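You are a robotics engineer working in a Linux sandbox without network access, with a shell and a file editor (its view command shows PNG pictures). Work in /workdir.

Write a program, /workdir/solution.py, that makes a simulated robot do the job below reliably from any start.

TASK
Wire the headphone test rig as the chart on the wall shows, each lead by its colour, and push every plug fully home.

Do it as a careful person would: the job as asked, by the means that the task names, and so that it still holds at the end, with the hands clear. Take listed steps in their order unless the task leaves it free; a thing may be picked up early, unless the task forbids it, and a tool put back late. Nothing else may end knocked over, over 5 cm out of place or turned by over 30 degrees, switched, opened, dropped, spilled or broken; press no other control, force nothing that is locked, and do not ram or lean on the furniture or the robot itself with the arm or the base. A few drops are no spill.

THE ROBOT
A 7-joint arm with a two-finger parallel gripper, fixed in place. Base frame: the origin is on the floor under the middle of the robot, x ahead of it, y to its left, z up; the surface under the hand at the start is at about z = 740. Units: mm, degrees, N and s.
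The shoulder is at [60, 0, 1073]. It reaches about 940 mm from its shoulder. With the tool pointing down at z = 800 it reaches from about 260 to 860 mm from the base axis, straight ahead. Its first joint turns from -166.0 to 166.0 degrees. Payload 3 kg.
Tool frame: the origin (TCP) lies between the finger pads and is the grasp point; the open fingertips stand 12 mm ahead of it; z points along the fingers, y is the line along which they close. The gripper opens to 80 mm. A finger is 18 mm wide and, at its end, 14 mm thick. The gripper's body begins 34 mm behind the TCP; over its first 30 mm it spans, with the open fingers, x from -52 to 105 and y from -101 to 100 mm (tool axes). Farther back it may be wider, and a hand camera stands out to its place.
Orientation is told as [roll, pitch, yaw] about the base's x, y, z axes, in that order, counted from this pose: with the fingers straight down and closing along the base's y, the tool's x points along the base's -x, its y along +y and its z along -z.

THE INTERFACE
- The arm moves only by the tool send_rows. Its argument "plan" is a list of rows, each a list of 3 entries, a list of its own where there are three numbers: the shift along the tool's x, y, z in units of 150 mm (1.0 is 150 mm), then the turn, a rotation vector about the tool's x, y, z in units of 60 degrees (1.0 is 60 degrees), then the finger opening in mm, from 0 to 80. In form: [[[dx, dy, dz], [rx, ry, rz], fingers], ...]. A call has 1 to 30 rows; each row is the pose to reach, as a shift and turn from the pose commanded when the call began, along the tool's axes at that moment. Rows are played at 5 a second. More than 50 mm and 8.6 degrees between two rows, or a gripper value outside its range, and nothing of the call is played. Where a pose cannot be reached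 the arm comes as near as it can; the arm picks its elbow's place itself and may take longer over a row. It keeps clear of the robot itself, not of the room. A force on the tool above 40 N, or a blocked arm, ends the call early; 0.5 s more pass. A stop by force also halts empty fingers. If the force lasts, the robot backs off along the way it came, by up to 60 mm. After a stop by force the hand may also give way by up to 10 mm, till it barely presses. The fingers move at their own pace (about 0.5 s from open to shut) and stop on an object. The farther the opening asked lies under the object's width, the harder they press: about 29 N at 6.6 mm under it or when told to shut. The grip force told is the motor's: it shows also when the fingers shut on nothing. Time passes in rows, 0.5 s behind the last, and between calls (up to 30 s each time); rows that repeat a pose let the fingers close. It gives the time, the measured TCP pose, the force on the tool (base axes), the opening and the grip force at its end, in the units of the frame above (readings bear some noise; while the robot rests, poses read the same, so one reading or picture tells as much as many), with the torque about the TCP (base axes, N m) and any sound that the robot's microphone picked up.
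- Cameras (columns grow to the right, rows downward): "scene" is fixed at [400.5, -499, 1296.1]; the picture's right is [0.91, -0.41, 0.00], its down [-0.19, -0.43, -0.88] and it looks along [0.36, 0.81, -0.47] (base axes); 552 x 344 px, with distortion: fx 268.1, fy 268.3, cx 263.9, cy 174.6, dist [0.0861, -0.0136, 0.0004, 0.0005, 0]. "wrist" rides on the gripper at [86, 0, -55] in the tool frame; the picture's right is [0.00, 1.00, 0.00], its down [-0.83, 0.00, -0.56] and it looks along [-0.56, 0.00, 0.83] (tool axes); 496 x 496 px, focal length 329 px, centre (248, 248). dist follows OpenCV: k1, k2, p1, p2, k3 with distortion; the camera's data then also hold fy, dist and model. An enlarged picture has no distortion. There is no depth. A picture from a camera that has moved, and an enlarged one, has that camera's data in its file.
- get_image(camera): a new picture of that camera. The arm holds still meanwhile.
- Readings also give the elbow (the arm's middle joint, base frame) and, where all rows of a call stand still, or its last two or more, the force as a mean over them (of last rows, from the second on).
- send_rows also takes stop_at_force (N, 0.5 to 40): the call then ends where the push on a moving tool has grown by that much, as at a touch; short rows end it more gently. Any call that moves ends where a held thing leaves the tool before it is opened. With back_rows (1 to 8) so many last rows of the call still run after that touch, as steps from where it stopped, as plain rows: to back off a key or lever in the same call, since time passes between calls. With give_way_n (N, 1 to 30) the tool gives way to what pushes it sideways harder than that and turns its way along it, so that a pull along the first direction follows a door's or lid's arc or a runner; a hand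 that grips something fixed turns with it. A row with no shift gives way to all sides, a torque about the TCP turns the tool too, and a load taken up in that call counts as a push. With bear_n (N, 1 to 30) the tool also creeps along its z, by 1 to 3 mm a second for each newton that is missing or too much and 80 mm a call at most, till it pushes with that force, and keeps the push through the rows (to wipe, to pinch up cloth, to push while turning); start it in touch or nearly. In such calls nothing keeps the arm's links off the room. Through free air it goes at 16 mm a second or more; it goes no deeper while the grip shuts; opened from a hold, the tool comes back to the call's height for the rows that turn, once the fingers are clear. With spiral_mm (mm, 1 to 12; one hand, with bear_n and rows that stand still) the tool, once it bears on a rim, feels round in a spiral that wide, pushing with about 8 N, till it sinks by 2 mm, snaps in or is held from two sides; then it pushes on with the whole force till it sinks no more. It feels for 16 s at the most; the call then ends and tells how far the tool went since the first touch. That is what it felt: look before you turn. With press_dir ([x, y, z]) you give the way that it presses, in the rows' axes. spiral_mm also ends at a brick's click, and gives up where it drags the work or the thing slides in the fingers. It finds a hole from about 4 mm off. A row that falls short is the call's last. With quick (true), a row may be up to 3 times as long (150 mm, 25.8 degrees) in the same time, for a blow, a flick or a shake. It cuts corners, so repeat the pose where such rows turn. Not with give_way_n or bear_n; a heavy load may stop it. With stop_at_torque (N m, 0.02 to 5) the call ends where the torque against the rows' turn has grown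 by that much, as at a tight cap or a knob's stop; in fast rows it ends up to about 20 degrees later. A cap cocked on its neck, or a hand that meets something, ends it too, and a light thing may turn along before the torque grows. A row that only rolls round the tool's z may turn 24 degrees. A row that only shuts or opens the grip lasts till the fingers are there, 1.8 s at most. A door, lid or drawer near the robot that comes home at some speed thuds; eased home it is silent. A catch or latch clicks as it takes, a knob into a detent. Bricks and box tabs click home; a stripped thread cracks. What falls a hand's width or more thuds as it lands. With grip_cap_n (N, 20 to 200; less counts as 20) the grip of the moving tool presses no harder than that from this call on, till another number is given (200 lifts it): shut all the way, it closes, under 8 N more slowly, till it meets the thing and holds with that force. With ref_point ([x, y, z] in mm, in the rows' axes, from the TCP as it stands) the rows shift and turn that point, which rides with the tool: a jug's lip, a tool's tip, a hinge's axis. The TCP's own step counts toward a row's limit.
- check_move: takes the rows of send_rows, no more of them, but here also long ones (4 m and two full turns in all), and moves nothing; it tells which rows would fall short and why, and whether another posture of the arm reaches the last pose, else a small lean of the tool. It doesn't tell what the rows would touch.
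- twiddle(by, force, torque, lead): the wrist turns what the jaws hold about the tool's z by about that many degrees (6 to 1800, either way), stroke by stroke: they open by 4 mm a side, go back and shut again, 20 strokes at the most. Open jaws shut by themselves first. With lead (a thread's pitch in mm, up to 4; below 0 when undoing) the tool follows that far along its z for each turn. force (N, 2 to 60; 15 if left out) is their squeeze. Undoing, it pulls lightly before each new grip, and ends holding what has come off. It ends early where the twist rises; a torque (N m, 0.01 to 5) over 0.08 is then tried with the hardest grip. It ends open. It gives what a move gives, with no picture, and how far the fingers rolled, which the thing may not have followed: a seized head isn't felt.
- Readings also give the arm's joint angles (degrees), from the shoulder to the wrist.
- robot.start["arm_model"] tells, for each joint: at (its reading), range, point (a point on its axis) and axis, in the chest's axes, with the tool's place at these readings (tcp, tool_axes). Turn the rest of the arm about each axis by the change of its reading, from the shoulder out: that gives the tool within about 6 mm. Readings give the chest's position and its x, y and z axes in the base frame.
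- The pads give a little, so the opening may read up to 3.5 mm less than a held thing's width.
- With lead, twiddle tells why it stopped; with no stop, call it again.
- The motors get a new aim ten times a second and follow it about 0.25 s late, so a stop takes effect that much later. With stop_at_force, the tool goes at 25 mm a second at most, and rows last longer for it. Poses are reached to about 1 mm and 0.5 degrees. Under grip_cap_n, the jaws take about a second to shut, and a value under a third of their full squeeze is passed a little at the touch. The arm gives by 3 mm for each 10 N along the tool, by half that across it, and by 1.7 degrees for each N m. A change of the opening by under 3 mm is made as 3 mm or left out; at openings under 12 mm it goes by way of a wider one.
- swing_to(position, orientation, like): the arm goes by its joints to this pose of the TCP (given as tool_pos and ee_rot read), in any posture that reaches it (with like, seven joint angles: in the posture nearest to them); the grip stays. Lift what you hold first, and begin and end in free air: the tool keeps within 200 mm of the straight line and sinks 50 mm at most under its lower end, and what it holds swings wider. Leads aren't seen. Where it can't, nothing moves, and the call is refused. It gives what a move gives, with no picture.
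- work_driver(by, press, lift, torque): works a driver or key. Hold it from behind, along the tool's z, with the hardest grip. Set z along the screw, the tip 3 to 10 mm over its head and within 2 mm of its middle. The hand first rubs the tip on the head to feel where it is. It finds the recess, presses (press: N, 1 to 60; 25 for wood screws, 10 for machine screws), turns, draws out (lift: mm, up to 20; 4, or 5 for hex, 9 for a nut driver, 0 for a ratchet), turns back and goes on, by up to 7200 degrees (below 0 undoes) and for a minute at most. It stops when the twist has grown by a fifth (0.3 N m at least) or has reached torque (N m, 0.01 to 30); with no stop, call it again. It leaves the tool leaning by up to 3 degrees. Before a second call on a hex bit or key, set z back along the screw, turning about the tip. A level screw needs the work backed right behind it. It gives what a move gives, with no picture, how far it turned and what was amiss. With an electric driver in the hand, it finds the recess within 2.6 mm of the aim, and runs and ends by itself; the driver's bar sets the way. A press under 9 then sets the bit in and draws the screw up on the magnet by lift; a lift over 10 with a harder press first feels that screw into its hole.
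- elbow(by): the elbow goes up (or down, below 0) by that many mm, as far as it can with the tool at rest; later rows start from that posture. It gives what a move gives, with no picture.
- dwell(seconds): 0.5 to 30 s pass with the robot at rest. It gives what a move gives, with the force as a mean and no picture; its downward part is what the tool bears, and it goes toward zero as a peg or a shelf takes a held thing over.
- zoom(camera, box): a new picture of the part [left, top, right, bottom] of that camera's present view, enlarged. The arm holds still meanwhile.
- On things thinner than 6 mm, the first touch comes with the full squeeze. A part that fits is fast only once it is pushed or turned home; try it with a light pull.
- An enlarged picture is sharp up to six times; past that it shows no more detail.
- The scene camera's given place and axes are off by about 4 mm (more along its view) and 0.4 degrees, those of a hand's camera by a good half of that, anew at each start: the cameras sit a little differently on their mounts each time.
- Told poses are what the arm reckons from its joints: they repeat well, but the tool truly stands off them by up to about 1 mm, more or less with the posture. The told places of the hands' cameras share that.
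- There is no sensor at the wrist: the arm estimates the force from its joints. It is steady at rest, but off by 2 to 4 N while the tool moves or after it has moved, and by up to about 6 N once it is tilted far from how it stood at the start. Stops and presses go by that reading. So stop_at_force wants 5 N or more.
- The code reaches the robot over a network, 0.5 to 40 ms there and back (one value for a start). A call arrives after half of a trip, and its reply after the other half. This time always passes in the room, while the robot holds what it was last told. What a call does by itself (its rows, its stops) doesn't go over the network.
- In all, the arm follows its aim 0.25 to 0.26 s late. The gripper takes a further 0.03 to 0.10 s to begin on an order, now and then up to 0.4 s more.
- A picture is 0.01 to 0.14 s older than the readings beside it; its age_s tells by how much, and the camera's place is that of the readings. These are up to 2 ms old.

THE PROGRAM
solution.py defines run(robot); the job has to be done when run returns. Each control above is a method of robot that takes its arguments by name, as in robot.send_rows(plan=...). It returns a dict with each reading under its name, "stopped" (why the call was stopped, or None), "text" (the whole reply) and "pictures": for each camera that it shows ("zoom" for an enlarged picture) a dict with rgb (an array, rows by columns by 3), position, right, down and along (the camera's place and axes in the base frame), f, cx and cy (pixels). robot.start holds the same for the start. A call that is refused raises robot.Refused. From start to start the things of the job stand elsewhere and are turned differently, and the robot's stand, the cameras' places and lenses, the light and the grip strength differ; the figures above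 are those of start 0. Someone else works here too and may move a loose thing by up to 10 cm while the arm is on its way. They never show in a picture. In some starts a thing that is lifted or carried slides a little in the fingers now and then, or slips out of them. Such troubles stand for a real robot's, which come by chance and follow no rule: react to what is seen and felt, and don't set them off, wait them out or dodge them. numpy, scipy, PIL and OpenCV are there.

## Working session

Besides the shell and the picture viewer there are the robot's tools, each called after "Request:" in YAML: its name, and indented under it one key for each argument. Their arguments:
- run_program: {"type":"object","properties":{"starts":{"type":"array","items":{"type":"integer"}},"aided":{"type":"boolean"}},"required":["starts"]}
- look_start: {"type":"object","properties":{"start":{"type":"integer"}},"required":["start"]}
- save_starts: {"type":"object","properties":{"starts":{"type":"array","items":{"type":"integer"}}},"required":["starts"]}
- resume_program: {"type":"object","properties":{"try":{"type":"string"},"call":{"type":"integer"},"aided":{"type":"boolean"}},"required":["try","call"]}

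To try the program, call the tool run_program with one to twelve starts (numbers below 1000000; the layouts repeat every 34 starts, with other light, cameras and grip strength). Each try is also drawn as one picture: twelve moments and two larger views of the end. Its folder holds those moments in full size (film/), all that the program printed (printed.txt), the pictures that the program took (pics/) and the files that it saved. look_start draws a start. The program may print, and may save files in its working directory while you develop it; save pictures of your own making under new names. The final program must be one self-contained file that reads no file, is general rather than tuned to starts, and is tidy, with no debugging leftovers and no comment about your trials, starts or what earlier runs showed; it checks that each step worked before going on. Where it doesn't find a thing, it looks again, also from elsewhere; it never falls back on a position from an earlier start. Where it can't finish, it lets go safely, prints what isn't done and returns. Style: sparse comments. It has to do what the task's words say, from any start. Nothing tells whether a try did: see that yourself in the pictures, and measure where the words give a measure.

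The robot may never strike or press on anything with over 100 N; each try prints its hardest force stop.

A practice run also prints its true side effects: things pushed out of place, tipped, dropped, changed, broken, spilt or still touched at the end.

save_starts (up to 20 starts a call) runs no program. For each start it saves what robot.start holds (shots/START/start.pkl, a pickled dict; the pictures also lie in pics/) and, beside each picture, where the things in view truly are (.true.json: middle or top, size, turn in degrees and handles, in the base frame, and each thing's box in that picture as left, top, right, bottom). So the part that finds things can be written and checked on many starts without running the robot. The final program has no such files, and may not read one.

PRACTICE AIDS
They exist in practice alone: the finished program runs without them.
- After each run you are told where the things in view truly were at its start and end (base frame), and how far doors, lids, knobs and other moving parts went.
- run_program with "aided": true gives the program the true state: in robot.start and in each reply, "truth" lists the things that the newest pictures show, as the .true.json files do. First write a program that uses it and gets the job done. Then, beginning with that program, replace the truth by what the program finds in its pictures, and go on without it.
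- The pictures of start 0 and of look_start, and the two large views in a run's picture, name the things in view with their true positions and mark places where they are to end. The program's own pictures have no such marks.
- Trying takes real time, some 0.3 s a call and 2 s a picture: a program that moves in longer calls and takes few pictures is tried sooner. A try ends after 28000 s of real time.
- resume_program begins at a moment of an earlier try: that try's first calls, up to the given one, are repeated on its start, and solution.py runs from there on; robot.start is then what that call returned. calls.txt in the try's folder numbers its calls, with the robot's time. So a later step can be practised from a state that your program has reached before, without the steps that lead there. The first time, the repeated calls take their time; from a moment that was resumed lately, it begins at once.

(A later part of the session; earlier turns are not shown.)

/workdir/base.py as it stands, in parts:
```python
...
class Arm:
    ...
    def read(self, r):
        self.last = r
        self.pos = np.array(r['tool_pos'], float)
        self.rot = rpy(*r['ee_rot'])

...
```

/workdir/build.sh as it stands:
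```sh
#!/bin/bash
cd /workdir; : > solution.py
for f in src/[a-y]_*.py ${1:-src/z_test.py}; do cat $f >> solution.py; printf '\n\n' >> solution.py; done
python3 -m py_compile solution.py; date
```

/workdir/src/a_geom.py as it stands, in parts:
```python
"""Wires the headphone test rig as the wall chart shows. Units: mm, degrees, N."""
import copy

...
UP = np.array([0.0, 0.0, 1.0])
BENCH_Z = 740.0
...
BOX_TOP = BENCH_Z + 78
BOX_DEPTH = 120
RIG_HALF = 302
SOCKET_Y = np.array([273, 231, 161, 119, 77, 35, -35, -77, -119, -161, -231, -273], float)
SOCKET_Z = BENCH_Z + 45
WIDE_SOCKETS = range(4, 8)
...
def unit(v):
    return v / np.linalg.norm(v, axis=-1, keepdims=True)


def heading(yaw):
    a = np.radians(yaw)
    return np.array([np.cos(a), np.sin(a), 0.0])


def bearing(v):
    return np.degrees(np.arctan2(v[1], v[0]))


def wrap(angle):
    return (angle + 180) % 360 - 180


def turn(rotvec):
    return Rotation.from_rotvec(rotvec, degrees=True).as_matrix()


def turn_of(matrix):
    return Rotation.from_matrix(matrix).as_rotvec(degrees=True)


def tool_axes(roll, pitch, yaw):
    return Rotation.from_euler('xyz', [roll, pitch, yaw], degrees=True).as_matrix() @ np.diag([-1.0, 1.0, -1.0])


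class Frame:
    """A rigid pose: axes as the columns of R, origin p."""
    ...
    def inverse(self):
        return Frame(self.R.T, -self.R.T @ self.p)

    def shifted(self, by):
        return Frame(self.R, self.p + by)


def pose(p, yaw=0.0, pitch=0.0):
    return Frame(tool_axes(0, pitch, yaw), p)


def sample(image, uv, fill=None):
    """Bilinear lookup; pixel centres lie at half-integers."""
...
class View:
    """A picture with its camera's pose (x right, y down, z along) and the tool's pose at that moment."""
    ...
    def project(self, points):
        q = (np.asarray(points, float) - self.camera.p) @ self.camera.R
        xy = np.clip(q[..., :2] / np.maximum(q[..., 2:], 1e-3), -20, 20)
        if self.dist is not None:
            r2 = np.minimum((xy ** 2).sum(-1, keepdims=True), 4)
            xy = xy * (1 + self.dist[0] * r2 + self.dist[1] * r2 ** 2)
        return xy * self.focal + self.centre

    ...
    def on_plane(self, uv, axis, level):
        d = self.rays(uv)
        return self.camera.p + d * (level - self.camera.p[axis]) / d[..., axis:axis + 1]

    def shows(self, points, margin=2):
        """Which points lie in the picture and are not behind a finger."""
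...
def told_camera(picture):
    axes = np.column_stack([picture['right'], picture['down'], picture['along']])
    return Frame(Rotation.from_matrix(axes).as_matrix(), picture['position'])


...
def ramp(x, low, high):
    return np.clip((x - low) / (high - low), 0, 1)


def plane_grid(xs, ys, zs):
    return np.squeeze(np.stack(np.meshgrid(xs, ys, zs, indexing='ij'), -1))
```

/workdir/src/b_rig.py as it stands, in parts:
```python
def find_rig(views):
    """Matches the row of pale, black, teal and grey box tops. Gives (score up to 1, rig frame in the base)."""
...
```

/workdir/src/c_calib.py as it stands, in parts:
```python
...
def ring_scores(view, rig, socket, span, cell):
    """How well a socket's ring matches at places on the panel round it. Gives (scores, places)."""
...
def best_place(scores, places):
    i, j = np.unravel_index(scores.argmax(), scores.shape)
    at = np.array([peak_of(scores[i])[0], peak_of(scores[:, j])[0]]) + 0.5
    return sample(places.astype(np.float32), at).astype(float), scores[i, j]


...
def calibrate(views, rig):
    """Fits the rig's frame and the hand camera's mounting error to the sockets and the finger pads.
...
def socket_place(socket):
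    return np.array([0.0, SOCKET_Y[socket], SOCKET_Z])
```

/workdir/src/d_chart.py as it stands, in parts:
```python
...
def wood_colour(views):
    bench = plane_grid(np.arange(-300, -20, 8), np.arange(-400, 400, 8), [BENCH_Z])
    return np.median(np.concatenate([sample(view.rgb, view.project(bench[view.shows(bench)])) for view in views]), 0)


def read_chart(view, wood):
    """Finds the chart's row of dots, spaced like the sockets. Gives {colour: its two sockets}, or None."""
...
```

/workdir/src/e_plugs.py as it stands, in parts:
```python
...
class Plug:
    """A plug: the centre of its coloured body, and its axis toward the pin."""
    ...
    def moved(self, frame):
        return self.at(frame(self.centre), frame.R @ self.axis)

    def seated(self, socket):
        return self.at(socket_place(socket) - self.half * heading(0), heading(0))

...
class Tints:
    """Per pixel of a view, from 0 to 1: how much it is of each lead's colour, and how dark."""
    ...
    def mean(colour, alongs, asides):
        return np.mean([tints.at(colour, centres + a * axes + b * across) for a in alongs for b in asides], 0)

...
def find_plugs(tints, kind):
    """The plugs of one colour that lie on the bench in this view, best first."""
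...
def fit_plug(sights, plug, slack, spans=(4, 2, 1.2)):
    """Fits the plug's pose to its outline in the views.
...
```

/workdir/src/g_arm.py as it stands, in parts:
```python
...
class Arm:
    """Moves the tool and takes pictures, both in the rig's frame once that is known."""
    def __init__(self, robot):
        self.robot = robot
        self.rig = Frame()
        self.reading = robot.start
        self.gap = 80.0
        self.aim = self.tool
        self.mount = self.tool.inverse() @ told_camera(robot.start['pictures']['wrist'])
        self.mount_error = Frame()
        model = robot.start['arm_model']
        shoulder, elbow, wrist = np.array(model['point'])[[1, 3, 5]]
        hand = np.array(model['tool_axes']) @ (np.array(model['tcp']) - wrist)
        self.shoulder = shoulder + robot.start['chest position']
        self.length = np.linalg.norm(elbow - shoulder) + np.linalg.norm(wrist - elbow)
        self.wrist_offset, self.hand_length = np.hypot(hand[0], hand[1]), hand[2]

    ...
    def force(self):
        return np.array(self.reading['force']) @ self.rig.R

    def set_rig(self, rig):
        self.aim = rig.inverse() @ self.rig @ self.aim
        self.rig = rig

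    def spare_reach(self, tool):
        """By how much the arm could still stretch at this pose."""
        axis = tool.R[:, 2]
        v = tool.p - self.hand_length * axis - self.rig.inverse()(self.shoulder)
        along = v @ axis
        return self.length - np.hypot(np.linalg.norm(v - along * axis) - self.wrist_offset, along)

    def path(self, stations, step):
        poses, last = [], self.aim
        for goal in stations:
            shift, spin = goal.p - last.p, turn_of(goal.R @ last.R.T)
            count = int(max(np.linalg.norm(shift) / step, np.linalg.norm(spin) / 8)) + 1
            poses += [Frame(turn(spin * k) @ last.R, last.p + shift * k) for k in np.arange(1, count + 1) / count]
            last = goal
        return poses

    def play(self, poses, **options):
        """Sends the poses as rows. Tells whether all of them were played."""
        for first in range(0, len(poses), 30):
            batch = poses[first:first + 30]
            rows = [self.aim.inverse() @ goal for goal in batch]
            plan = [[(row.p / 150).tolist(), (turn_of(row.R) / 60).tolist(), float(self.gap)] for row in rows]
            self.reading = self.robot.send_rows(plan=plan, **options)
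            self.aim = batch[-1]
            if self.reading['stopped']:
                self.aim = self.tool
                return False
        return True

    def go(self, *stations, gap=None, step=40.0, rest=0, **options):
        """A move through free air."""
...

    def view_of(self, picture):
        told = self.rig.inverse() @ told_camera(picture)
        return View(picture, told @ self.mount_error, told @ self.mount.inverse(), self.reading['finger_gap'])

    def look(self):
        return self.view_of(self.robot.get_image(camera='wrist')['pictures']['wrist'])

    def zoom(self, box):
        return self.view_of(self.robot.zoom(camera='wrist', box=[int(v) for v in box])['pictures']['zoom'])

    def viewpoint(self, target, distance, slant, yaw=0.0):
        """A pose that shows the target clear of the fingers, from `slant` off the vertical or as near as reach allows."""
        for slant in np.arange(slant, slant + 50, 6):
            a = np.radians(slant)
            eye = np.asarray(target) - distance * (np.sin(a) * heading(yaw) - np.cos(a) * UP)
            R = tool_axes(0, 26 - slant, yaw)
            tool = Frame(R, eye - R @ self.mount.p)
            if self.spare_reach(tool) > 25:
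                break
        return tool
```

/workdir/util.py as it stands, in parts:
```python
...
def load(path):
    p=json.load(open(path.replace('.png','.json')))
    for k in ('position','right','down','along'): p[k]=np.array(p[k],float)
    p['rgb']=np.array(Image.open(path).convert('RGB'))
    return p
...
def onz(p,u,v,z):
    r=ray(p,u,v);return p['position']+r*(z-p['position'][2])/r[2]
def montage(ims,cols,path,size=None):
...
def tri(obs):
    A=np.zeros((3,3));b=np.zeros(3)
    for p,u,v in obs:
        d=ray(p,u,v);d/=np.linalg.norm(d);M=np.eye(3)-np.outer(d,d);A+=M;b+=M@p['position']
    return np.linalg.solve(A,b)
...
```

```bash
cd /workdir && cat > t_tray.py <<'E'
from util import *
import glob,time
def trace(*a): pass
for f in sorted(glob.glob('src/[a-e]_*.py')): exec(open(f).read())
rigs=pickle.load(open('rigs.pkl','rb'))
ims=[]
for z in (790,):
  for s in (0,8,9,3,6,5):
    rig=Frame(*rigs[s]); rig.p[2]=0
    p=load(f'shots/{s}/pics/000_scene.png'); v=View(p,rig.inverse()@told_camera(p))
    g=plane_grid(np.arange(200,-450,-1.5),np.arange(-250,-900,-1.5),[z])
    im=sample(v.rgb,v.project(g),fill=0).astype(np.uint8).copy()
    for y in (-400,-500,-600): cv2.line(im,(int((-250-y)/1.5),0),(int((-250-y)/1.5),500),(255,0,0),1)
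    for x in (0,-200): cv2.line(im,(0,int((200-x)/1.5)),(500,int((200-x)/1.5)),(255,0,0),1)
    ims.append(im)
montage(ims,3,'view/m.png')
st=pickle.load(open('shots/0/start.pkl','rb'))
print(st['arm_model'])
print({t['name'] for s in range(24) for t in json.load(open(f'shots/{s}/pics/000_wrist.true.json'))['things']})
E
python3 t_tray.py
```

```text
{'at': [77.31, -8.41, 4.53, 135.73, 0.82, 52.62, 81.31], 'range': [[-164.0, 164.0], [-99.0, 99.0], [-164.0, 164.0], [6.0, 174.0], [-164.0, 164.0], [-33.0, 179.0], [-209.0, 119.0]], 'point': [[60.0, 0.0, 0.0], [60.0, 0.0, 0.0], [49.8, -45.1, 312.6], [61.4, 35.7, 324.6], [114.0, 387.1, 157.3], [114.0, 387.1, 157.3], [127.3, 474.2, 50.3]], 'axis': [[0.0, 0.0, 1.0], [-0.9756, 0.2196, 0.0], [-0.0321, -0.1427, 0.9892], [-0.9897, 0.1427, -0.0116], [0.1204, 0.7859, -0.6066], [-0.9885, 0.1513, -0.0002], [0.0003, 0.0006, -1.0]], 'slides': [False, False, False, False, False, False, False], 'tcp': [127.4, 474.2, -49.7], 'tool_axes': [[-1.0, 0.0001, -0.0003], [0.0001, 1.0, 0.0006], [0.0003, 0.0006, -1.0]]}
{'orange plug', 'yellow plug', 'red plug', 'orange lead', 'green plug', 'white plug', 'white lead', 'yellow lead', 'blue plug', 'red lead', 'green lead', 'blue lead'}
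```

View /workdir/view/m.png

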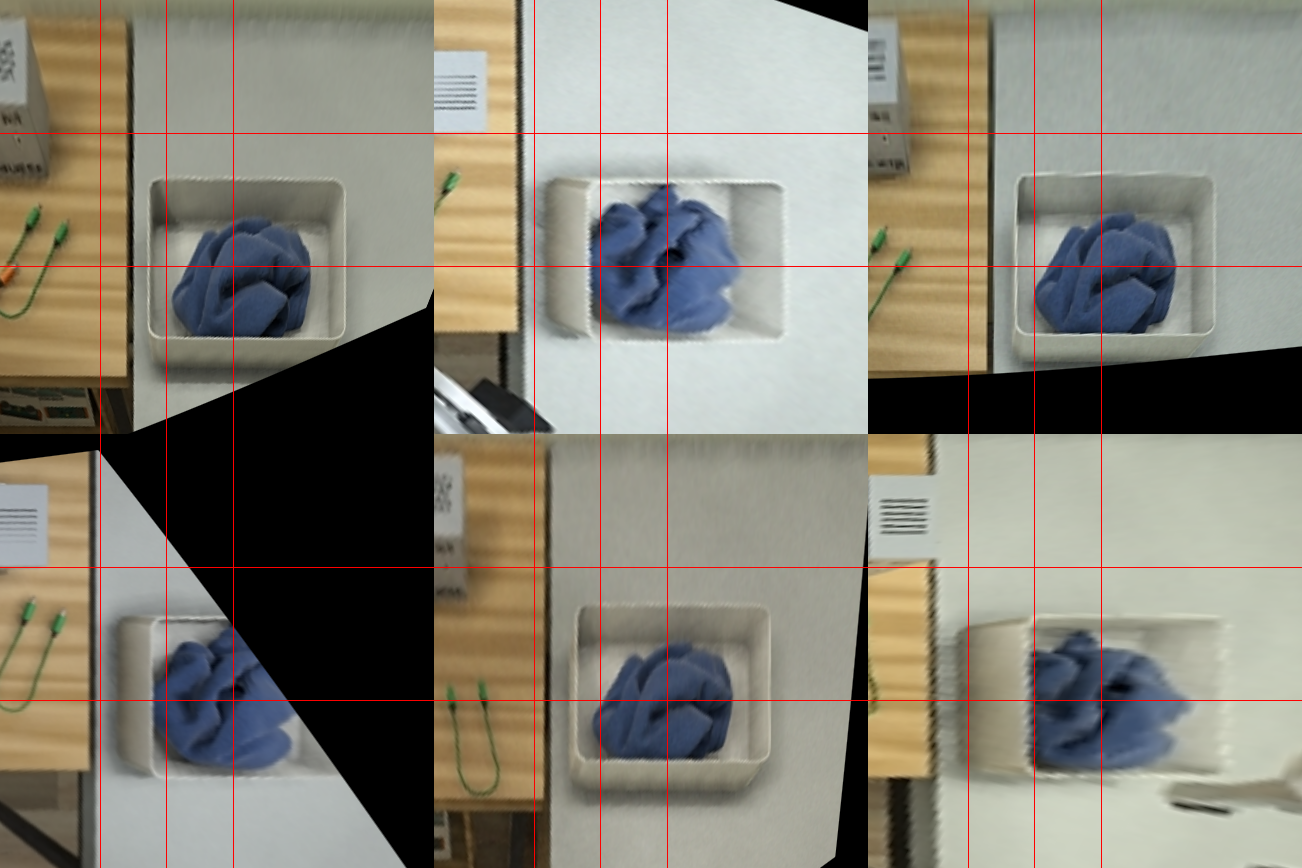

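```bash
cd /workdir && grep -n -i -m12 -E "heard|sank" runs/008_start0/printed.txt | cut -c1-420; python3 -c "
import pickle
st=pickle.load(open('shots/0/start.pkl','rb')); print(list(st))"; sed -n 1,60p runs/008_start0/printed.txt | cut -c1-200; tail -45 runs/008_start0/solution.py
```

```text
25:  spiral 136.5 [655.3 165.5 794.1] [-0.4, -16.2, 44.7] F [-8.3 -0.4 -0.4] 10.8 the tool went since the first touch: [6.6, 7.1, 0.7] heard: snap stopped in row 6: it sank and bears again, or is held from two sides; the commanded pose is now the measured one
33:  spiral 162.2 [ 658.2 -184.8  792.8] [0.2, -17.2, 45.0] F [-6.9  0.4 -0.8] 13.5 the tool went since the first touch: [13.1, 12.4, 0.3] heard: snap stopped in row 6: it sank and bears again, or is held from two sides; the commanded pose is now the measured one
['stopped', 'text', 't', 'tool_pos', 'ee_rot', 'force', 'ft_torque', 'finger_gap', 'grip_force', 'joint angles', 'elbow', 'chest position', 'chest axes', 'pictures', 'arm_model']
front 110 786 [-17.2 109.3 785.2] True
front 110 782 [-17.2 110.4 781.9] True
front 110 778 [-17.3 110.1 777.8] True
front 110 772 [-51.  109.9 772.6] True
front 110 765 [-50.8 109.6 764. ] True
front 110 756 [-51.2 110.  757. ] True
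front 362 779 [-18.7 362.1 779. ] True
front 362 768 [-19.9 362.4 767.6] True
front 362 756 [-21.5 362.6 756.5] True
front 392 779 [-18.8 392.2 778.8] True
front 392 756 [-21.3 392.3 756.7] True
front -332 768 [ -14.  -331.9  768.5] True
front -332 756 [ -14.3 -331.6  756.5] True
front -362 779 [ -14.1 -362.6  777.6] True
front -362 768 [ -13.8 -362.   767.9] True
side [ 49.5 402.5 778.2] True
side [ 49.9 402.4 755.6] True
camera -30 [ 60.4 412.2 755.2] [0.05, -0.05, 0.02]
camera -22 [ 60.5 411.5 755. ] [-0.03, -0.06, 0.09]
camera -15 [ 59.9 412.2 754.3] [0.07, -0.14, 0.01]
touch 127.1 [574.3 119.6 754.6] [-0.1, -17.8, 53.1] F [-0.6 -0.1  1.2] 30.5 stopped in row 6: the force on the tool passed its limit at 40 N (the readings are from after the stop); the commanded pose 
grip 128.0 [574.3 119.6 754.6] [-0.1, -17.8, 53.1] F [-0.5  0.4  0.8] 10.8
[([319.0, 548.0, 785.0], -45.0, 91)]
  touch 132.6 [641.6 165.6 794. ] [0.2, -18.1, 44.7] F [ 0.  -0.7 -0.7] 10.8
  spiral 136.5 [655.3 165.5 794.1] [-0.4, -16.2, 44.7] F [-8.3 -0.4 -0.4] 10.8 the tool went since the first touch: [6.6, 7.1, 0.7] heard: snap stopped in row 6: it sank and bears again, or is held fr
  push 137.4 [655.3 165.5 794.2] [-0.5, -16.1, 44.7] F [-9.9 -1.1  1.5] 10.8
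  push 138.3 [655.4 165.6 794. ] [-0.6, -15.8, 44.7] F [-19.7  -2.5   3.4] 10.8
  relax 139.7 [655.4 165.5 793.8] [-0.4, -16.2, 44.7] F [ 0.9  0.9 -1.5] 10.8
touch 150.0 [592.1 -56.  754.9] [-0.1, -17.9, 64.2] F [ 0.3 -0.6 -0.5] 29.7 stopped in row 6: the force on the tool passed its limit at 40 N (the readings are from after the stop); the commanded pose 
grip 151.2 [592.2 -56.  754.8] [-0.1, -18.0, 64.2] F [ 0.5 -0.2 -0.5] 13.5
[([355.0, 583.0, 785.0], -45.0, 90), ([570.0, 303.0, 786.0], -45.0, 90)]
  touch 156.6 [ 626.6 -184.2  793.3] [-0.1, -17.9, 44.7] F [-0.1  0.1 -0.7] 13.5
  spiral 162.2 [ 658.2 -184.8  792.8] [0.2, -17.2, 45.0] F [-6.9  0.4 -0.8] 13.5 the tool went since the first touch: [13.1, 12.4, 0.3] heard: snap stopped in row 6: it sank and bears again, or is hel
  push 163.1 [ 658.2 -184.8  792.9] [0.2, -17.1, 45.0] F [-11.2   1.    1.8] 13.5
  push 164.1 [ 658.3 -184.8  792.8] [0.3, -16.8, 44.9] F [-20.4   1.4   3.9] 13.5
  relax 165.4 [ 658.3 -184.8  792.6] [0.2, -17.0, 44.9] F [-4.6  0.   0.1] 13.5
        a.move(Q(-60, y, 800), R)
        for h in hs:
            a.move(Q(-58, y, h), R)
            r = a.move(Q(-11, y, h), R, step=3, stop_at_force=5)
            print('front', y, h, rel(), bool(r['stopped']))
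            a.move(Q(-58, y, h), R)
    a.move(Q(-60, -362, 860), R)
    a.move(Q(-60, 415, 860), R)
    a.move(Q(50, 420, 860), R)
    for h in (779, 756):
        a.move(Q(50, 420, h), R)
        r = a.move(Q(50, 380, h), R, step=3, stop_at_force=5); print('side', rel(), bool(r['stopped']))
        a.move(Q(50, 420, h), R)
    for pitch in (-30, -22, -15):
        a.move(Q(60, 412, 800), rpy(0, pitch, Y))
        r = a.move(Q(60, 412, 745), rpy(0, pitch, Y), step=3, stop_at_force=5); print('camera', pitch, rel(), r['ft_torque'])
    a.move(Q(60, 412, 880), R)
    for c, yaw, big, k, beta in (([329, 494], 53, False, 0, 18), ([467, 389], 64, True, 7, 18)):
        d = np.array([np.cos(np.radians(yaw)), np.sin(np.radians(yaw)), 0])
        g = np.array([c[0], c[1], 0]) - d * (14 if big else 7)
        G = rpy(0, -beta, yaw); R = rpy(0, -beta, Y)
        a.move(g + z * 880, G, gap=30)
        a.move(g + z * 785, G)
        robot.get_image(camera='wrist')
        a.move(g + z * 762, G)
        show('touch', a.move(g + z * 750, G, step=2, stop_at_force=5)); z0 = a.pos[2]
        show('grip', a.move(a.p + z * 0.5, gap=0, sync=False))
        a.move(g + z * 800, step=15)
        pin, front = (28, 20) if big else (14, 19)
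        f0 = 674 - front - pin
        H = z0 + 0.5 + 45 - (7 if big else 6)
        a.move(P(674 - front - 50, SS[k], H), R, step=20, hold=2)
        robot.zoom(camera='wrist', box=[168, 280, 328, 440])
        print([(t['centre'], t['yaw'], t['tilt']) for t in robot.get_image(camera='wrist')['truth'] if 'plug' in t['name'] and t['centre'][2] > 760])
        a.move(P(f0 - 4, SS[k], H), R)
        show('  touch', a.move(a.p + n * 4.5, step=2, sync=False))
        show('  spiral', a.move(hold=5, bear_n=20, press_dir=(R.T @ n).tolist(), spiral_mm=3, sync=False))
        show('  push', a.move(a.p + n * 3, step=2, sync=False))
        show('  push', a.move(a.p + n * 3, step=2, sync=False))
        robot.zoom(camera='wrist', box=[168, 280, 328, 440])
        show('  relax', a.move(a.p - n * 6, step=2, sync=False))
        a.move(gap=22, sync=False)
        a.move(a.p + z * 70)
        a.move(P(673.5 + 86 - 1, SS[k], 860), rpy(0, 0, Y), hold=1)
        robot.zoom(camera='wrist', box=[198, 0, 298, 100])
```

```bash
cd /workdir && python3 - <<'E'
from util import *
exec(open('src/a_geom.py').read())
rig=Frame(turn(UP*45),(556.4,399.5,0))
a=load('runs/009_start0/pics/012_wrist.png');b=load('runs/009_start0/pics/015_wrist.png');c=load('runs/009_start0/pics/005_wrist.png');d=load('runs/009_start0/pics/007_wrist.png')
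print(rig.inverse()(tri([(a,382,433),(d,857-552,788-496),(c,72,788-496)])), rig.inverse()(tri([(b,179,433),(d,965-552,790-496),(c,182,789-496)])))
print(rig.inverse()(onz(b,179,433-36,835)),rig.inverse()(onz(b,179+37,433,835)))
E
```

```text
[  56.1542542  -142.75802375  832.79545984] [ 56.38850637 -52.44276699 833.416902  ]
[ 24.44867484 -50.44539435 835.        ] [ 54.94358261 -22.42374539 835.        ]
```

```bash
cd /workdir && cat > src/f_grasp.py <<'E'
FINGER_TIP, FINGER_HALF, FINGER_THICK = 12, 9, 14


def block(xs, ys, zs, cell):
    axes = [np.linspace(low, high, int((high - low) / cell) + 2) for low, high in (xs, ys, zs)]
    return plane_grid(*axes).reshape(-1, 3)


def shell(xs, ys, zs, cell=9):
    points = block(xs, ys, zs, cell)
    return points[(np.isin(points[:, 0], xs) | np.isin(points[:, 1], ys) | (points[:, 2] == zs[1]))]


HAND = np.concatenate([shell((-22, 22), (-101, 101), (-85, -33)), shell((-52, -22), (-60, 30), (-85, -41)),
                       shell((22, 105), (-25, 25), (-85, -43))])


def finger_points(inner, outer, zs, cell):
    one = block((-FINGER_HALF, FINGER_HALF), (inner, outer), zs, cell)
    return np.concatenate([one, one * [1, -1, 1]])


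def obstacles(seated):
    """Upright blocks (x from, x to, y from, y to, top): the rig, its ear couplers, the next table's tray, seated plugs."""
    fixed = [(0, BOX_DEPTH, -RIG_HALF, RIG_HALF, BOX_TOP), (26, 90, -174, -21, BOX_TOP + 18),
             (-320, -60, -800, -472, BENCH_Z + 56)]
    return np.array(fixed + [(-45, 0, y - 7, y + 7, SOCKET_Z + 7) for y in SOCKET_Y[list(seated)]])


def clearance(points, blocks):
    x, y, z = points.T[:, :, None]
    x0, x1, y0, y1, top = blocks.T
    return np.max([x0 - x, x - x1, y0 - y, y - y1, z - top], 0).min()


class Clutter:
    """Where leads lie or hang round a place: all that has a lead's colour in every view that shows it."""

    def __init__(self, sights, middle, span):
        axis = np.arange(-span, span + 1.0)
        self.corner = middle[:2] - span - 0.5
        self.grid = plane_grid(middle[0] + axis, middle[1] + axis, BENCH_Z + np.arange(2, 56, 4))
        spots = [(tints.view.project(self.grid), tints.view.shows(self.grid)) for tints in sights]
        known = sum(seen.astype(int) for _, seen in spots) >= 2
        self.solid = {}
        for colour in COLOURS:
            votes = [np.where(seen, sample(tints.map(colour), uv), 1) for tints, (uv, seen) in zip(sights, spots)]
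            self.solid[colour] = (np.min(votes, 0) > 0.5) & known
        self.update()

    def update(self):
        self.plan = np.any(list(self.solid.values()), (0, 3)).astype(np.float32)

    def leave_out(self, plug):
        offset = self.grid - plug.centre
        along = offset @ plug.axis
        aside = np.abs(offset @ unit(np.cross(UP, plug.axis)))
        inside = (along > -plug.half - BOOT - 10) & (along < plug.half + plug.pin + 2) & (aside < plug.radius + 1.5)
        for colour in (plug.colour, 'white'):
            self.solid[colour] &= ~inside
        self.update()

    def at(self, points):
        return sample(self.plan, (points[..., :2] - self.corner)[..., ::-1], fill=0)


class Grasp:
    """Where the tool takes a plug, with which opening, and how the plug then lies in the tool frame."""

    def __init__(self, plug, back, skew, pitch, roll, play):
        a = np.radians(abs(wrap(2 * skew)) / 2)
        self.opening = 2 * (plug.radius / np.cos(a) + FINGER_HALF * np.tan(a) + play)
        R = tool_axes(roll, pitch, plug.yaw + skew)
        drop = np.abs(R[2]) @ [FINGER_HALF, self.opening / 2 + FINGER_THICK, FINGER_TIP]
        spot = plug.along(-back)
        self.depth = max(BENCH_Z + 1 + drop - spot[2], 6) / -R[2, 2]
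        self.tool = Frame(R, spot - self.depth * R[:, 2])
        axis = unit(turn(UP * wrap(2 * skew) / 2) @ plug.axis @ R * [1, 0, 1])
        self.held = plug.at(UP * self.depth + back * axis, axis)


def placing(held, tip, yaw=0.0):
    """The tool pose that holds the plug level, pointing along yaw, with its tip at a place."""
    R = tool_axes(0, np.degrees(np.arctan2(-held.axis[2], -held.axis[0])), yaw)
    return Frame(R, tip - R @ held.tip)


def plan_grasp(arm, plug, socket, blocks, clutter=None):
    """The best grasp that also lets the plug be seated. Gives (cost, grasp); the grasp is None if there is none."""
    options = sorted((abs(back - 4) * 0.15 + (skew / 20) ** 2 + abs(pitch + 8) * 0.06 + abs(roll) * 0.3 + (5 - play) * 0.3,
                      back, skew, pitch, roll, play)
                     for back in (4, 0, 8, 11) for skew in (0, -12, 12, -24, 24, -36, 36)
                     for pitch in (-8, -2, -14, -20) for roll in (0, -6, 6) for play in (5, 3))
    best = (np.inf, None)
    for cost, *option in options:
        if cost >= best[0]:
            break
        grasp = Grasp(plug, *option)
        if clutter:
            swept = finger_points(plug.radius + 1, grasp.opening / 2, (0, FINGER_TIP), 1.5)
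            under = finger_points(grasp.opening / 2, grasp.opening / 2 + FINGER_THICK, (0, FINGER_TIP), 2)
            cost += 25 * clutter.at(grasp.tool(swept)).mean() + 12 * clutter.at(grasp.tool(under)).mean()
        poses = grasp.tool, placing(grasp.held, plug.seated(socket).tip)
        reach = min(arm.spare_reach(tool) for tool in poses)
        cost += max(25 - reach, 0) * 0.1
        if cost >= best[0] or reach < 4 or grasp.depth > 11 or not arm.can_turn_to(grasp.tool):
            continue
        hand = np.concatenate([HAND, finger_points(grasp.opening / 2, grasp.opening / 2 + 18, (-33, FINGER_TIP), 9)])
        room = min(clearance(grasp.tool(hand), blocks), clearance(poses[1](HAND), blocks))
        cost += max(7 - room, 0) * 0.5
        if room > 2 and cost < best[0]:
            best = (cost, grasp)
            grasp.note = (option, round(room, 1), round(reach))
    return best
E
python3 - <<'E'
s=open('/workdir/src/g_arm.py').read()
s=s.replace("""        self.mount_error = Frame()
""","""        self.mount_error = Frame()
        self.lens = View(robot.start['pictures']['wrist'])
        self.sounds = ''
""")
s=s.replace("""    def path(self, stations, step):""","""    def wrist_turn(self, tool):
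        \"\"\"How far the last joint stands from the middle of its range at this pose.\"\"\"
        azimuth = bearing(tool.p - self.rig.inverse()(self.shoulder))
        return wrap(bearing(tool.R[:, 1]) - 90 - azimuth + self.wrist_middle)

    def can_turn_to(self, tool):
        return abs(self.wrist_turn(tool)) < 150

    def path(self, stations, step):""")
s=s.replace("""        self.wrist_offset, self""","""        self.wrist_middle = np.mean(model['range'][-1])
        self.wrist_offset, self""")
s=s.replace("""            shift, spin = goal.p - last.p, turn_of(goal.R @ last.R.T)
            count = int(max(np.linalg.norm(shift) / step, np.linalg.norm(spin) / 8)) + 1
            poses += [Frame(turn(spin * k) @ last.R, last.p + shift * k) for k in np.arange(1, count + 1) / count]
""","""            swing = self.wrist_turn(goal) - self.wrist_turn(last)
            swing += wrap(bearing(goal.R[:, 1]) - bearing(last.R[:, 1]) - swing)
            shift, lean = goal.p - last.p, turn_of(turn(-UP * swing) @ goal.R @ last.R.T)
            count = int(max(np.linalg.norm(shift) / step, np.linalg.norm(lean + UP * swing) / 8)) + 1
            poses += [Frame(turn(UP * swing * k) @ turn(lean * k) @ last.R, last.p + shift * k)
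                      for k in np.arange(1, count + 1) / count]
""")
s=s.replace("""            self.aim = batch[-1]
""","""            self.aim = batch[-1]
            self.sounds += ' '.join(line for line in self.reading['text'].splitlines() if 'heard' in line)
""")
s=s.replace("""    def zoom(self, box):
        return self.view_of(self.robot.zoom(camera='wrist', box=[int(v) for v in box])['pictures']['zoom'])
""","""    def zoom(self, target, span):
        \"\"\"An enlarged picture of what lies within `span` of the target.\"\"\"
        self.lens.camera = self.tool @ self.mount @ self.mount_error
        half = min(span * self.lens.focal[0] / np.linalg.norm(target - self.lens.camera.p), self.lens.size[0] / 2)
        middle = np.clip(self.lens.project(target), half, self.lens.size - half)
        box = np.concatenate([middle - half, middle + half]).astype(int).tolist()
        return self.view_of(self.robot.zoom(camera='wrist', box=box)['pictures']['zoom'])
""")
s=s.replace("""    def view_of(self""","""    def grip(self, gap):
        self.gap = gap
        self.play([self.aim] * 2)
        return self.reading['finger_gap']

    def view_of(self""")
s=s.replace("def viewpoint(self, target, distance, slant, yaw=0.0):","def viewpoint(self, target, distance, slant, yaw=0.0, off_axis=26):").replace("26 - slant","off_axis - slant")
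open('/workdir/src/g_arm.py','w').write(s)
E
cat > src/h_job.py <<'E'
AHEAD = heading(0)
HOVER = 70


class Setback(Exception):
    """A step didn't work and has to be begun again."""


class Job:
    def __init__(self, robot):
        self.robot = robot
        self.arm = Arm(robot)
        self.wiring, self.kinds, self.loose, self.seated = {}, {}, {}, {}
        self.wood = None

    def survey(self):
        arm, pictures = self.arm, self.robot.start['pictures']
        score, rig = find_rig([arm.view_of(pictures['wrist']), View(pictures['scene'])])
        arm.set_rig(rig)
        views = []
        for y in np.array([190, 0, -190]) * (1 if arm.tool.p[1] > 0 else -1):
            arm.go(arm.viewpoint([0, y, SOCKET_Z], 250, 45, off_axis=32), rest=2)
            views.append(arm.look())
        frame, error, seen = calibrate(views, Frame())
        trace('rig', score, len(seen), (rig @ frame).p.round(1), bearing((rig @ frame).R[:, 0]))
        arm.set_rig(rig @ Frame(frame.R, frame.p * [1, 1, 0]))
        arm.mount_error = error
        self.wood = wood_colour(views)
        arm.go(arm.viewpoint([WALL_X, -20, BOX_TOP + 170], 520, 62, off_axis=44), rest=2)
        self.wiring = read_chart(arm.look(), self.wood)
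        trace(self.wiring)
        self.kinds = {colour: Plug(colour, sockets[0] in WIDE_SOCKETS) for colour, sockets in self.wiring.items()}

    def look_down(self, place, distance, slant=0):
        self.arm.go(self.arm.viewpoint([place[0], place[1], BENCH_Z], distance, slant), gap=80, rest=2)
        return Tints(self.arm.look(), self.wood)

    def loose_plugs(self, tints, colour):
        view, kind, plugs = tints.view, self.kinds[colour], []
        ghosts = [view.on_plane(view.project(plug.centre), 2, BENCH_Z + kind.radius) for plug in self.seated.values()]
        for plug in find_plugs(tints, kind)[:5]:
            if all(np.linalg.norm(plug.centre - ghost) > 12 for ghost in ghosts):
                plug, quality = fit_plug([tints], plug, [3, 3, 0.01, 10, 0.01])
                if quality > 0.42:
                    plugs.append(plug)
        return plugs

    def overview(self):
        self.loose = {colour: [] for colour in self.wiring}
        for y in (-250, 0, 250):
            tints = self.look_down((-120, y), 330)
            for colour, known in self.loose.items():
                known += [plug for plug in self.loose_plugs(tints, colour)
                          if all(np.linalg.norm(plug.centre - other.centre) > 11 for other in known)]

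    def open_sockets(self, colour):
        return [socket for socket in self.wiring[colour] if socket not in self.seated]

    def next_colour(self, colours):
        def covers(colour, plug):
            left, right = SOCKET_Y[self.wiring[colour]]
            a = np.linspace(0, np.pi, 30)
            loop = np.column_stack([-50 - 85 * np.sin(a), (left + right) / 2 + (left - right) / 2 * np.cos(a)])
            return ramp(np.linalg.norm(loop - plug.centre[:2], axis=1).min(), 45, 15)

        harm = {(a, b): sum(covers(a, plug) for plug in self.loose[b]) for a in colours for b in colours}
        return min(itertools.permutations(colours), key=lambda order: sum(harm[pair] for pair in itertools.combinations(order, 2)))[0]

    def choose(self, colour):
        sockets, known = self.open_sockets(colour), self.loose[colour]
        place = np.mean([plug.centre for plug in known], 0) if known else [-120, SOCKET_Y[sockets].mean()]
        for distance, slant in ((230, 0), (350, 0), (300, 30)):
            tints = self.look_down(place, distance, slant)
            plugs = self.loose_plugs(tints, colour)[:len(sockets)]
            if len(plugs) == len(sockets):
                break
        if not plugs:
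            raise Setback('no loose plug is to be seen')
        plugs.sort(key=lambda plug: -plug.centre[1])
        end = -1 if np.mean([plug.centre[1] for plug in plugs]) > SOCKET_Y[sockets].mean() else 0
        self.loose[colour] = plugs
        return tints, plugs[end], sockets[end]

    def pick(self, overhead, plug, socket):
        arm, blocks = self.arm, obstacles(self.seated)
        compare('overhead', plug)
        cost, grasp = plan_grasp(arm, plug, socket, blocks)
        if grasp is None:
            raise Setback('the hand has no room at the plug')
        hover = grasp.tool.shifted(UP * HOVER)
        sides = [hover.shifted(side * 50 * heading(plug.yaw + 90) + UP * 5) for side in (-1, 1)]
        sights = []
        for tool in min(sides, key=lambda tool: tool.p[0] - arm.spare_reach(tool)), hover:
            arm.go(tool.shifted(UP * 12), gap=grasp.opening, rest=2)
            sights.append(Tints(arm.zoom(plug.centre, 50), self.wood))
        plug, quality = fit_plug(sights, plug, [3, 3, 3, 8, 8])
        compare('stereo', plug)
        if quality < 0.4:
            raise Setback('the plug has moved')
        if plug.centre[2] < BENCH_Z + plug.radius + 2.5 and abs(plug.axis[2]) < 0.1:
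            flat = plug.at([*plug.centre[:2], BENCH_Z + plug.radius], heading(plug.yaw))
            plug = fit_plug(sights[1:], flat, [2, 2, 0.01, 5, 0.01], (2, 1.2))[0]
            compare('flat', plug)
        clutter = Clutter(sights + [overhead], plug.centre, 40)
        clutter.leave_out(plug)
        cost, grasp = plan_grasp(arm, plug, socket, blocks, clutter)
        if grasp is None:
            raise Setback('the hand has no room at the plug')
        trace('grasp', round(cost, 1), grasp.note)
        arm.go(grasp.tool.shifted(UP * HOVER), grasp.tool.shifted(UP * 18), gap=grasp.opening, step=20)
        arm.go(grasp.tool, step=5)
        trace('down', (arm.tool.p - grasp.tool.p).round(1), arm.force.round(1))
        gap = arm.grip(0)
        trace('gripped', gap, (arm.tool.p - grasp.tool.p).round(1), arm.force.round(1))
        if not -3.5 < gap - 2 * plug.radius < 1:
            raise Setback('the fingers did not close on the plug alone')
        held = grasp.held.moved(arm.tool.inverse() @ grasp.tool)
        held = held.at(held.centre * [1, 0, 1], unit(held.axis * [1, 0, 1]))
        tints = Tints(arm.zoom(arm.tool(held.centre), 30), self.wood)
        compare('held', held.moved(arm.tool))
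        compare('held fit', fit_plug([tints], held.moved(arm.tool), [3, 1, 0.01, 1, 0.01])[0])
        return held

    def insert(self, held, socket):
        arm, mouth = self.arm, socket_place(socket)
        lifted = arm.aim.shifted(UP * HOVER)
        clear = lifted.shifted(AHEAD * min(-60 - lifted.p[0], 0))
        before = placing(held, mouth - 14 * AHEAD)
        arm.go(lifted, clear, before.shifted(UP * 30), before, step=25, rest=2)
        trace('carried', arm.reading['finger_gap'], arm.force.round(1), arm.reading['joint angles'])
        tints = Tints(arm.zoom(arm.tool(held.along(held.half)), 35), self.wood)
        compare('carried', held.moved(arm.tool))
        plug, quality = fit_plug([tints], held.moved(arm.tool), [3, 1, 0.01, 1, 0.01])
        compare('carried fit', plug)
        compare('carried free', fit_plug([tints], held.moved(arm.tool), [4, 1, 4, 1, 15])[0])
        if arm.reading['finger_gap'] < held.radius:
            raise Setback('the plug slipped out of the fingers')
        held = plug.moved(arm.tool.inverse())
        place, score = best_place(*ring_scores(tints.view, Frame(), socket, 5, 0.3))
        if score > 0.6:
            mouth = tints.view.on_plane(tints.view.project(place), 2, SOCKET_Z)
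        trace('ring', round(score, 2), (mouth - socket_place(socket)).round(1))
        arm.sounds = ''
        for width in (3, 5):
            arm.go(placing(held, mouth + UP * 0.3), step=4)
            arm.play([arm.aim] * 5, bear_n=20, press_dir=(AHEAD @ arm.aim.R).tolist(), spiral_mm=width)
            trace('spiral', (arm.tool(held.along(held.half)) - mouth).round(1), arm.force.round(1), arm.sounds, arm.reading['stopped'])
            if (arm.tool(held.tip) - mouth)[0] > 4:
                break
            arm.go(placing(held, mouth - 6 * AHEAD), step=4)
        else:
            raise Setback('the pin did not find the socket')
        rest = arm.aim
        firm = rest.shifted(6.5 * AHEAD)
        arm.play(arm.path([firm], 2.5) + [firm] * 2)
        trace('push', (arm.tool(held.along(held.half)) - mouth).round(1), arm.force.round(1), arm.sounds)
        arm.play(arm.path([rest], 4))
        arm.grip(2 * held.radius + 10)
        arm.aim = arm.tool
        arm.go(arm.aim.shifted(UP * 50), step=20, rest=1)
        tints = Tints(arm.zoom(mouth - 14 * AHEAD, 35), self.wood)
        plug, quality = fit_plug([tints], held.at(mouth - held.half * AHEAD, AHEAD), [3, 1, 0.01, 1, 0.01])
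        compare('seated', plug)
        trace('RESULT', held.colour, socket, 'gap', (mouth - plug.along(plug.half)).round(1), quality, arm.sounds)
        self.seated[socket] = plug

    def let_go(self):
        arm = self.arm
        if arm.gap == 0 and arm.reading['finger_gap'] > 3:
            low = Frame(arm.aim.R, [min(arm.aim.p[0], -90), arm.aim.p[1], BENCH_Z + 20])
            arm.play(arm.path([Frame(low.R, [*low.p[:2], arm.aim.p[2]]), low], 10))
        arm.grip(max(arm.gap, 26))
        arm.play(arm.path([Frame(arm.aim.R, [*arm.aim.p[:2], max(arm.aim.p[2], BOX_TOP + 35)])], 25))

    def work(self):
        self.survey()
        self.overview()
        colours = list(self.wiring)
        while colours:
            colour = self.next_colour(colours)
            colours.remove(colour)
            for _ in range(4):
                if not self.open_sockets(colour):
                    break
                try:
                    overhead, plug, socket = self.choose(colour)
                    trace('==', colour, socket, plug.centre.round(), round(plug.yaw))
                    self.insert(self.pick(overhead, plug, socket), socket)
                    self.loose[colour].remove(plug)
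                except (Setback, Blocked) as trouble:
                    trace('SETBACK', colour, trouble)
                    self.let_go()
        for y in (190, 0, -190):
            self.arm.go(self.arm.viewpoint([0, y, SOCKET_Z], 250, 45, off_axis=32), rest=2, gap=80)
            self.arm.look()
        self.look_down((-100, 0), 400)
E
cat > src/z_test.py <<'E'
DBG = {}


def trace(*a):
    line = ' '.join(str(x) for x in a)
    job = DBG.get('job')
    with open('log.txt', 'a') as f:
        f.write('%6.1f #%d %s\n' % (job.arm.reading['t'] if job else 0, DBG.get('n', 0), line))
    if line.startswith(('SETBACK', 'FETCH')):
        print(line[:70])


def compare(label, plug):
    job, best = DBG['job'], None
    for t in DBG.get('truth') or []:
        if t['name'] == plug.colour + ' plug':
            a = np.radians(t.get('tilt', 0))
            ax = heading(t['yaw'] + 90) * np.sin(a) - UP * np.cos(a)
            q = plug.at(np.array(t['centre']) - ax * (9 if plug.wide else 2), ax).moved(job.arm.rig.inverse())
            if best is None or np.linalg.norm(q.centre - plug.centre) < np.linalg.norm(best.centre - plug.centre):
                best = q
    tilt = lambda p: np.degrees(np.arcsin(p.axis[2]))
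    s = '%s %s yaw %.0f tilt %.1f' % (label, plug.centre.round(1), plug.yaw, tilt(plug))
    if best is not None and np.linalg.norm(best.centre - plug.centre) < 30:
        s += ' | err %s yaw %.1f | true z %.1f tilt %.0f' % ((plug.centre - best.centre).round(1), wrap(plug.yaw - best.yaw), best.centre[2], tilt(best))
    trace(s)


class Spy:
    def __init__(self, robot):
        self._r, self.start, self.Refused = robot, robot.start, robot.Refused

    def __getattr__(self, name):
        def call(**kw):
            r = getattr(self._r, name)(**kw)
            DBG['n'] = DBG.get('n', 0) + 1
            if r.get('pictures'):
                DBG['truth'] = r.get('truth')
                arm = DBG['job'].arm
                DBG.setdefault('pics', []).append(dict(n=DBG['n'], name=name, truth=r.get('truth'), rig=(arm.rig.R, arm.rig.p), err=(arm.mount_error.R, arm.mount_error.p),
                                                       mount=(arm.mount.R, arm.mount.p), gap=arm.reading['finger_gap'], wood=DBG['job'].wood))
            if name == 'send_rows':
                heard = [l for l in r['text'].splitlines() if 'heard' in l]
                if (heard or r['stopped']) and 'spiral_mm' not in kw:
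                    trace('NOTE', heard, r['stopped'])
                DBG.setdefault('joints', []).append(r['joint angles'])
            return r
        return call


def run(robot):
    import pickle
    DBG.clear()
    job = DBG['job'] = Job(Spy(robot))
    try:
        job.work()
    finally:
        pickle.dump({k: v for k, v in DBG.items() if k != 'job'}, open('dbg.pkl', 'wb'))
        print('seated', len(job.seated))
E
sed -i 's/^import copy$/import copy\nimport itertools/' src/a_geom.py; ./build.sh
```

```text
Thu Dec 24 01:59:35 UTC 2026
```

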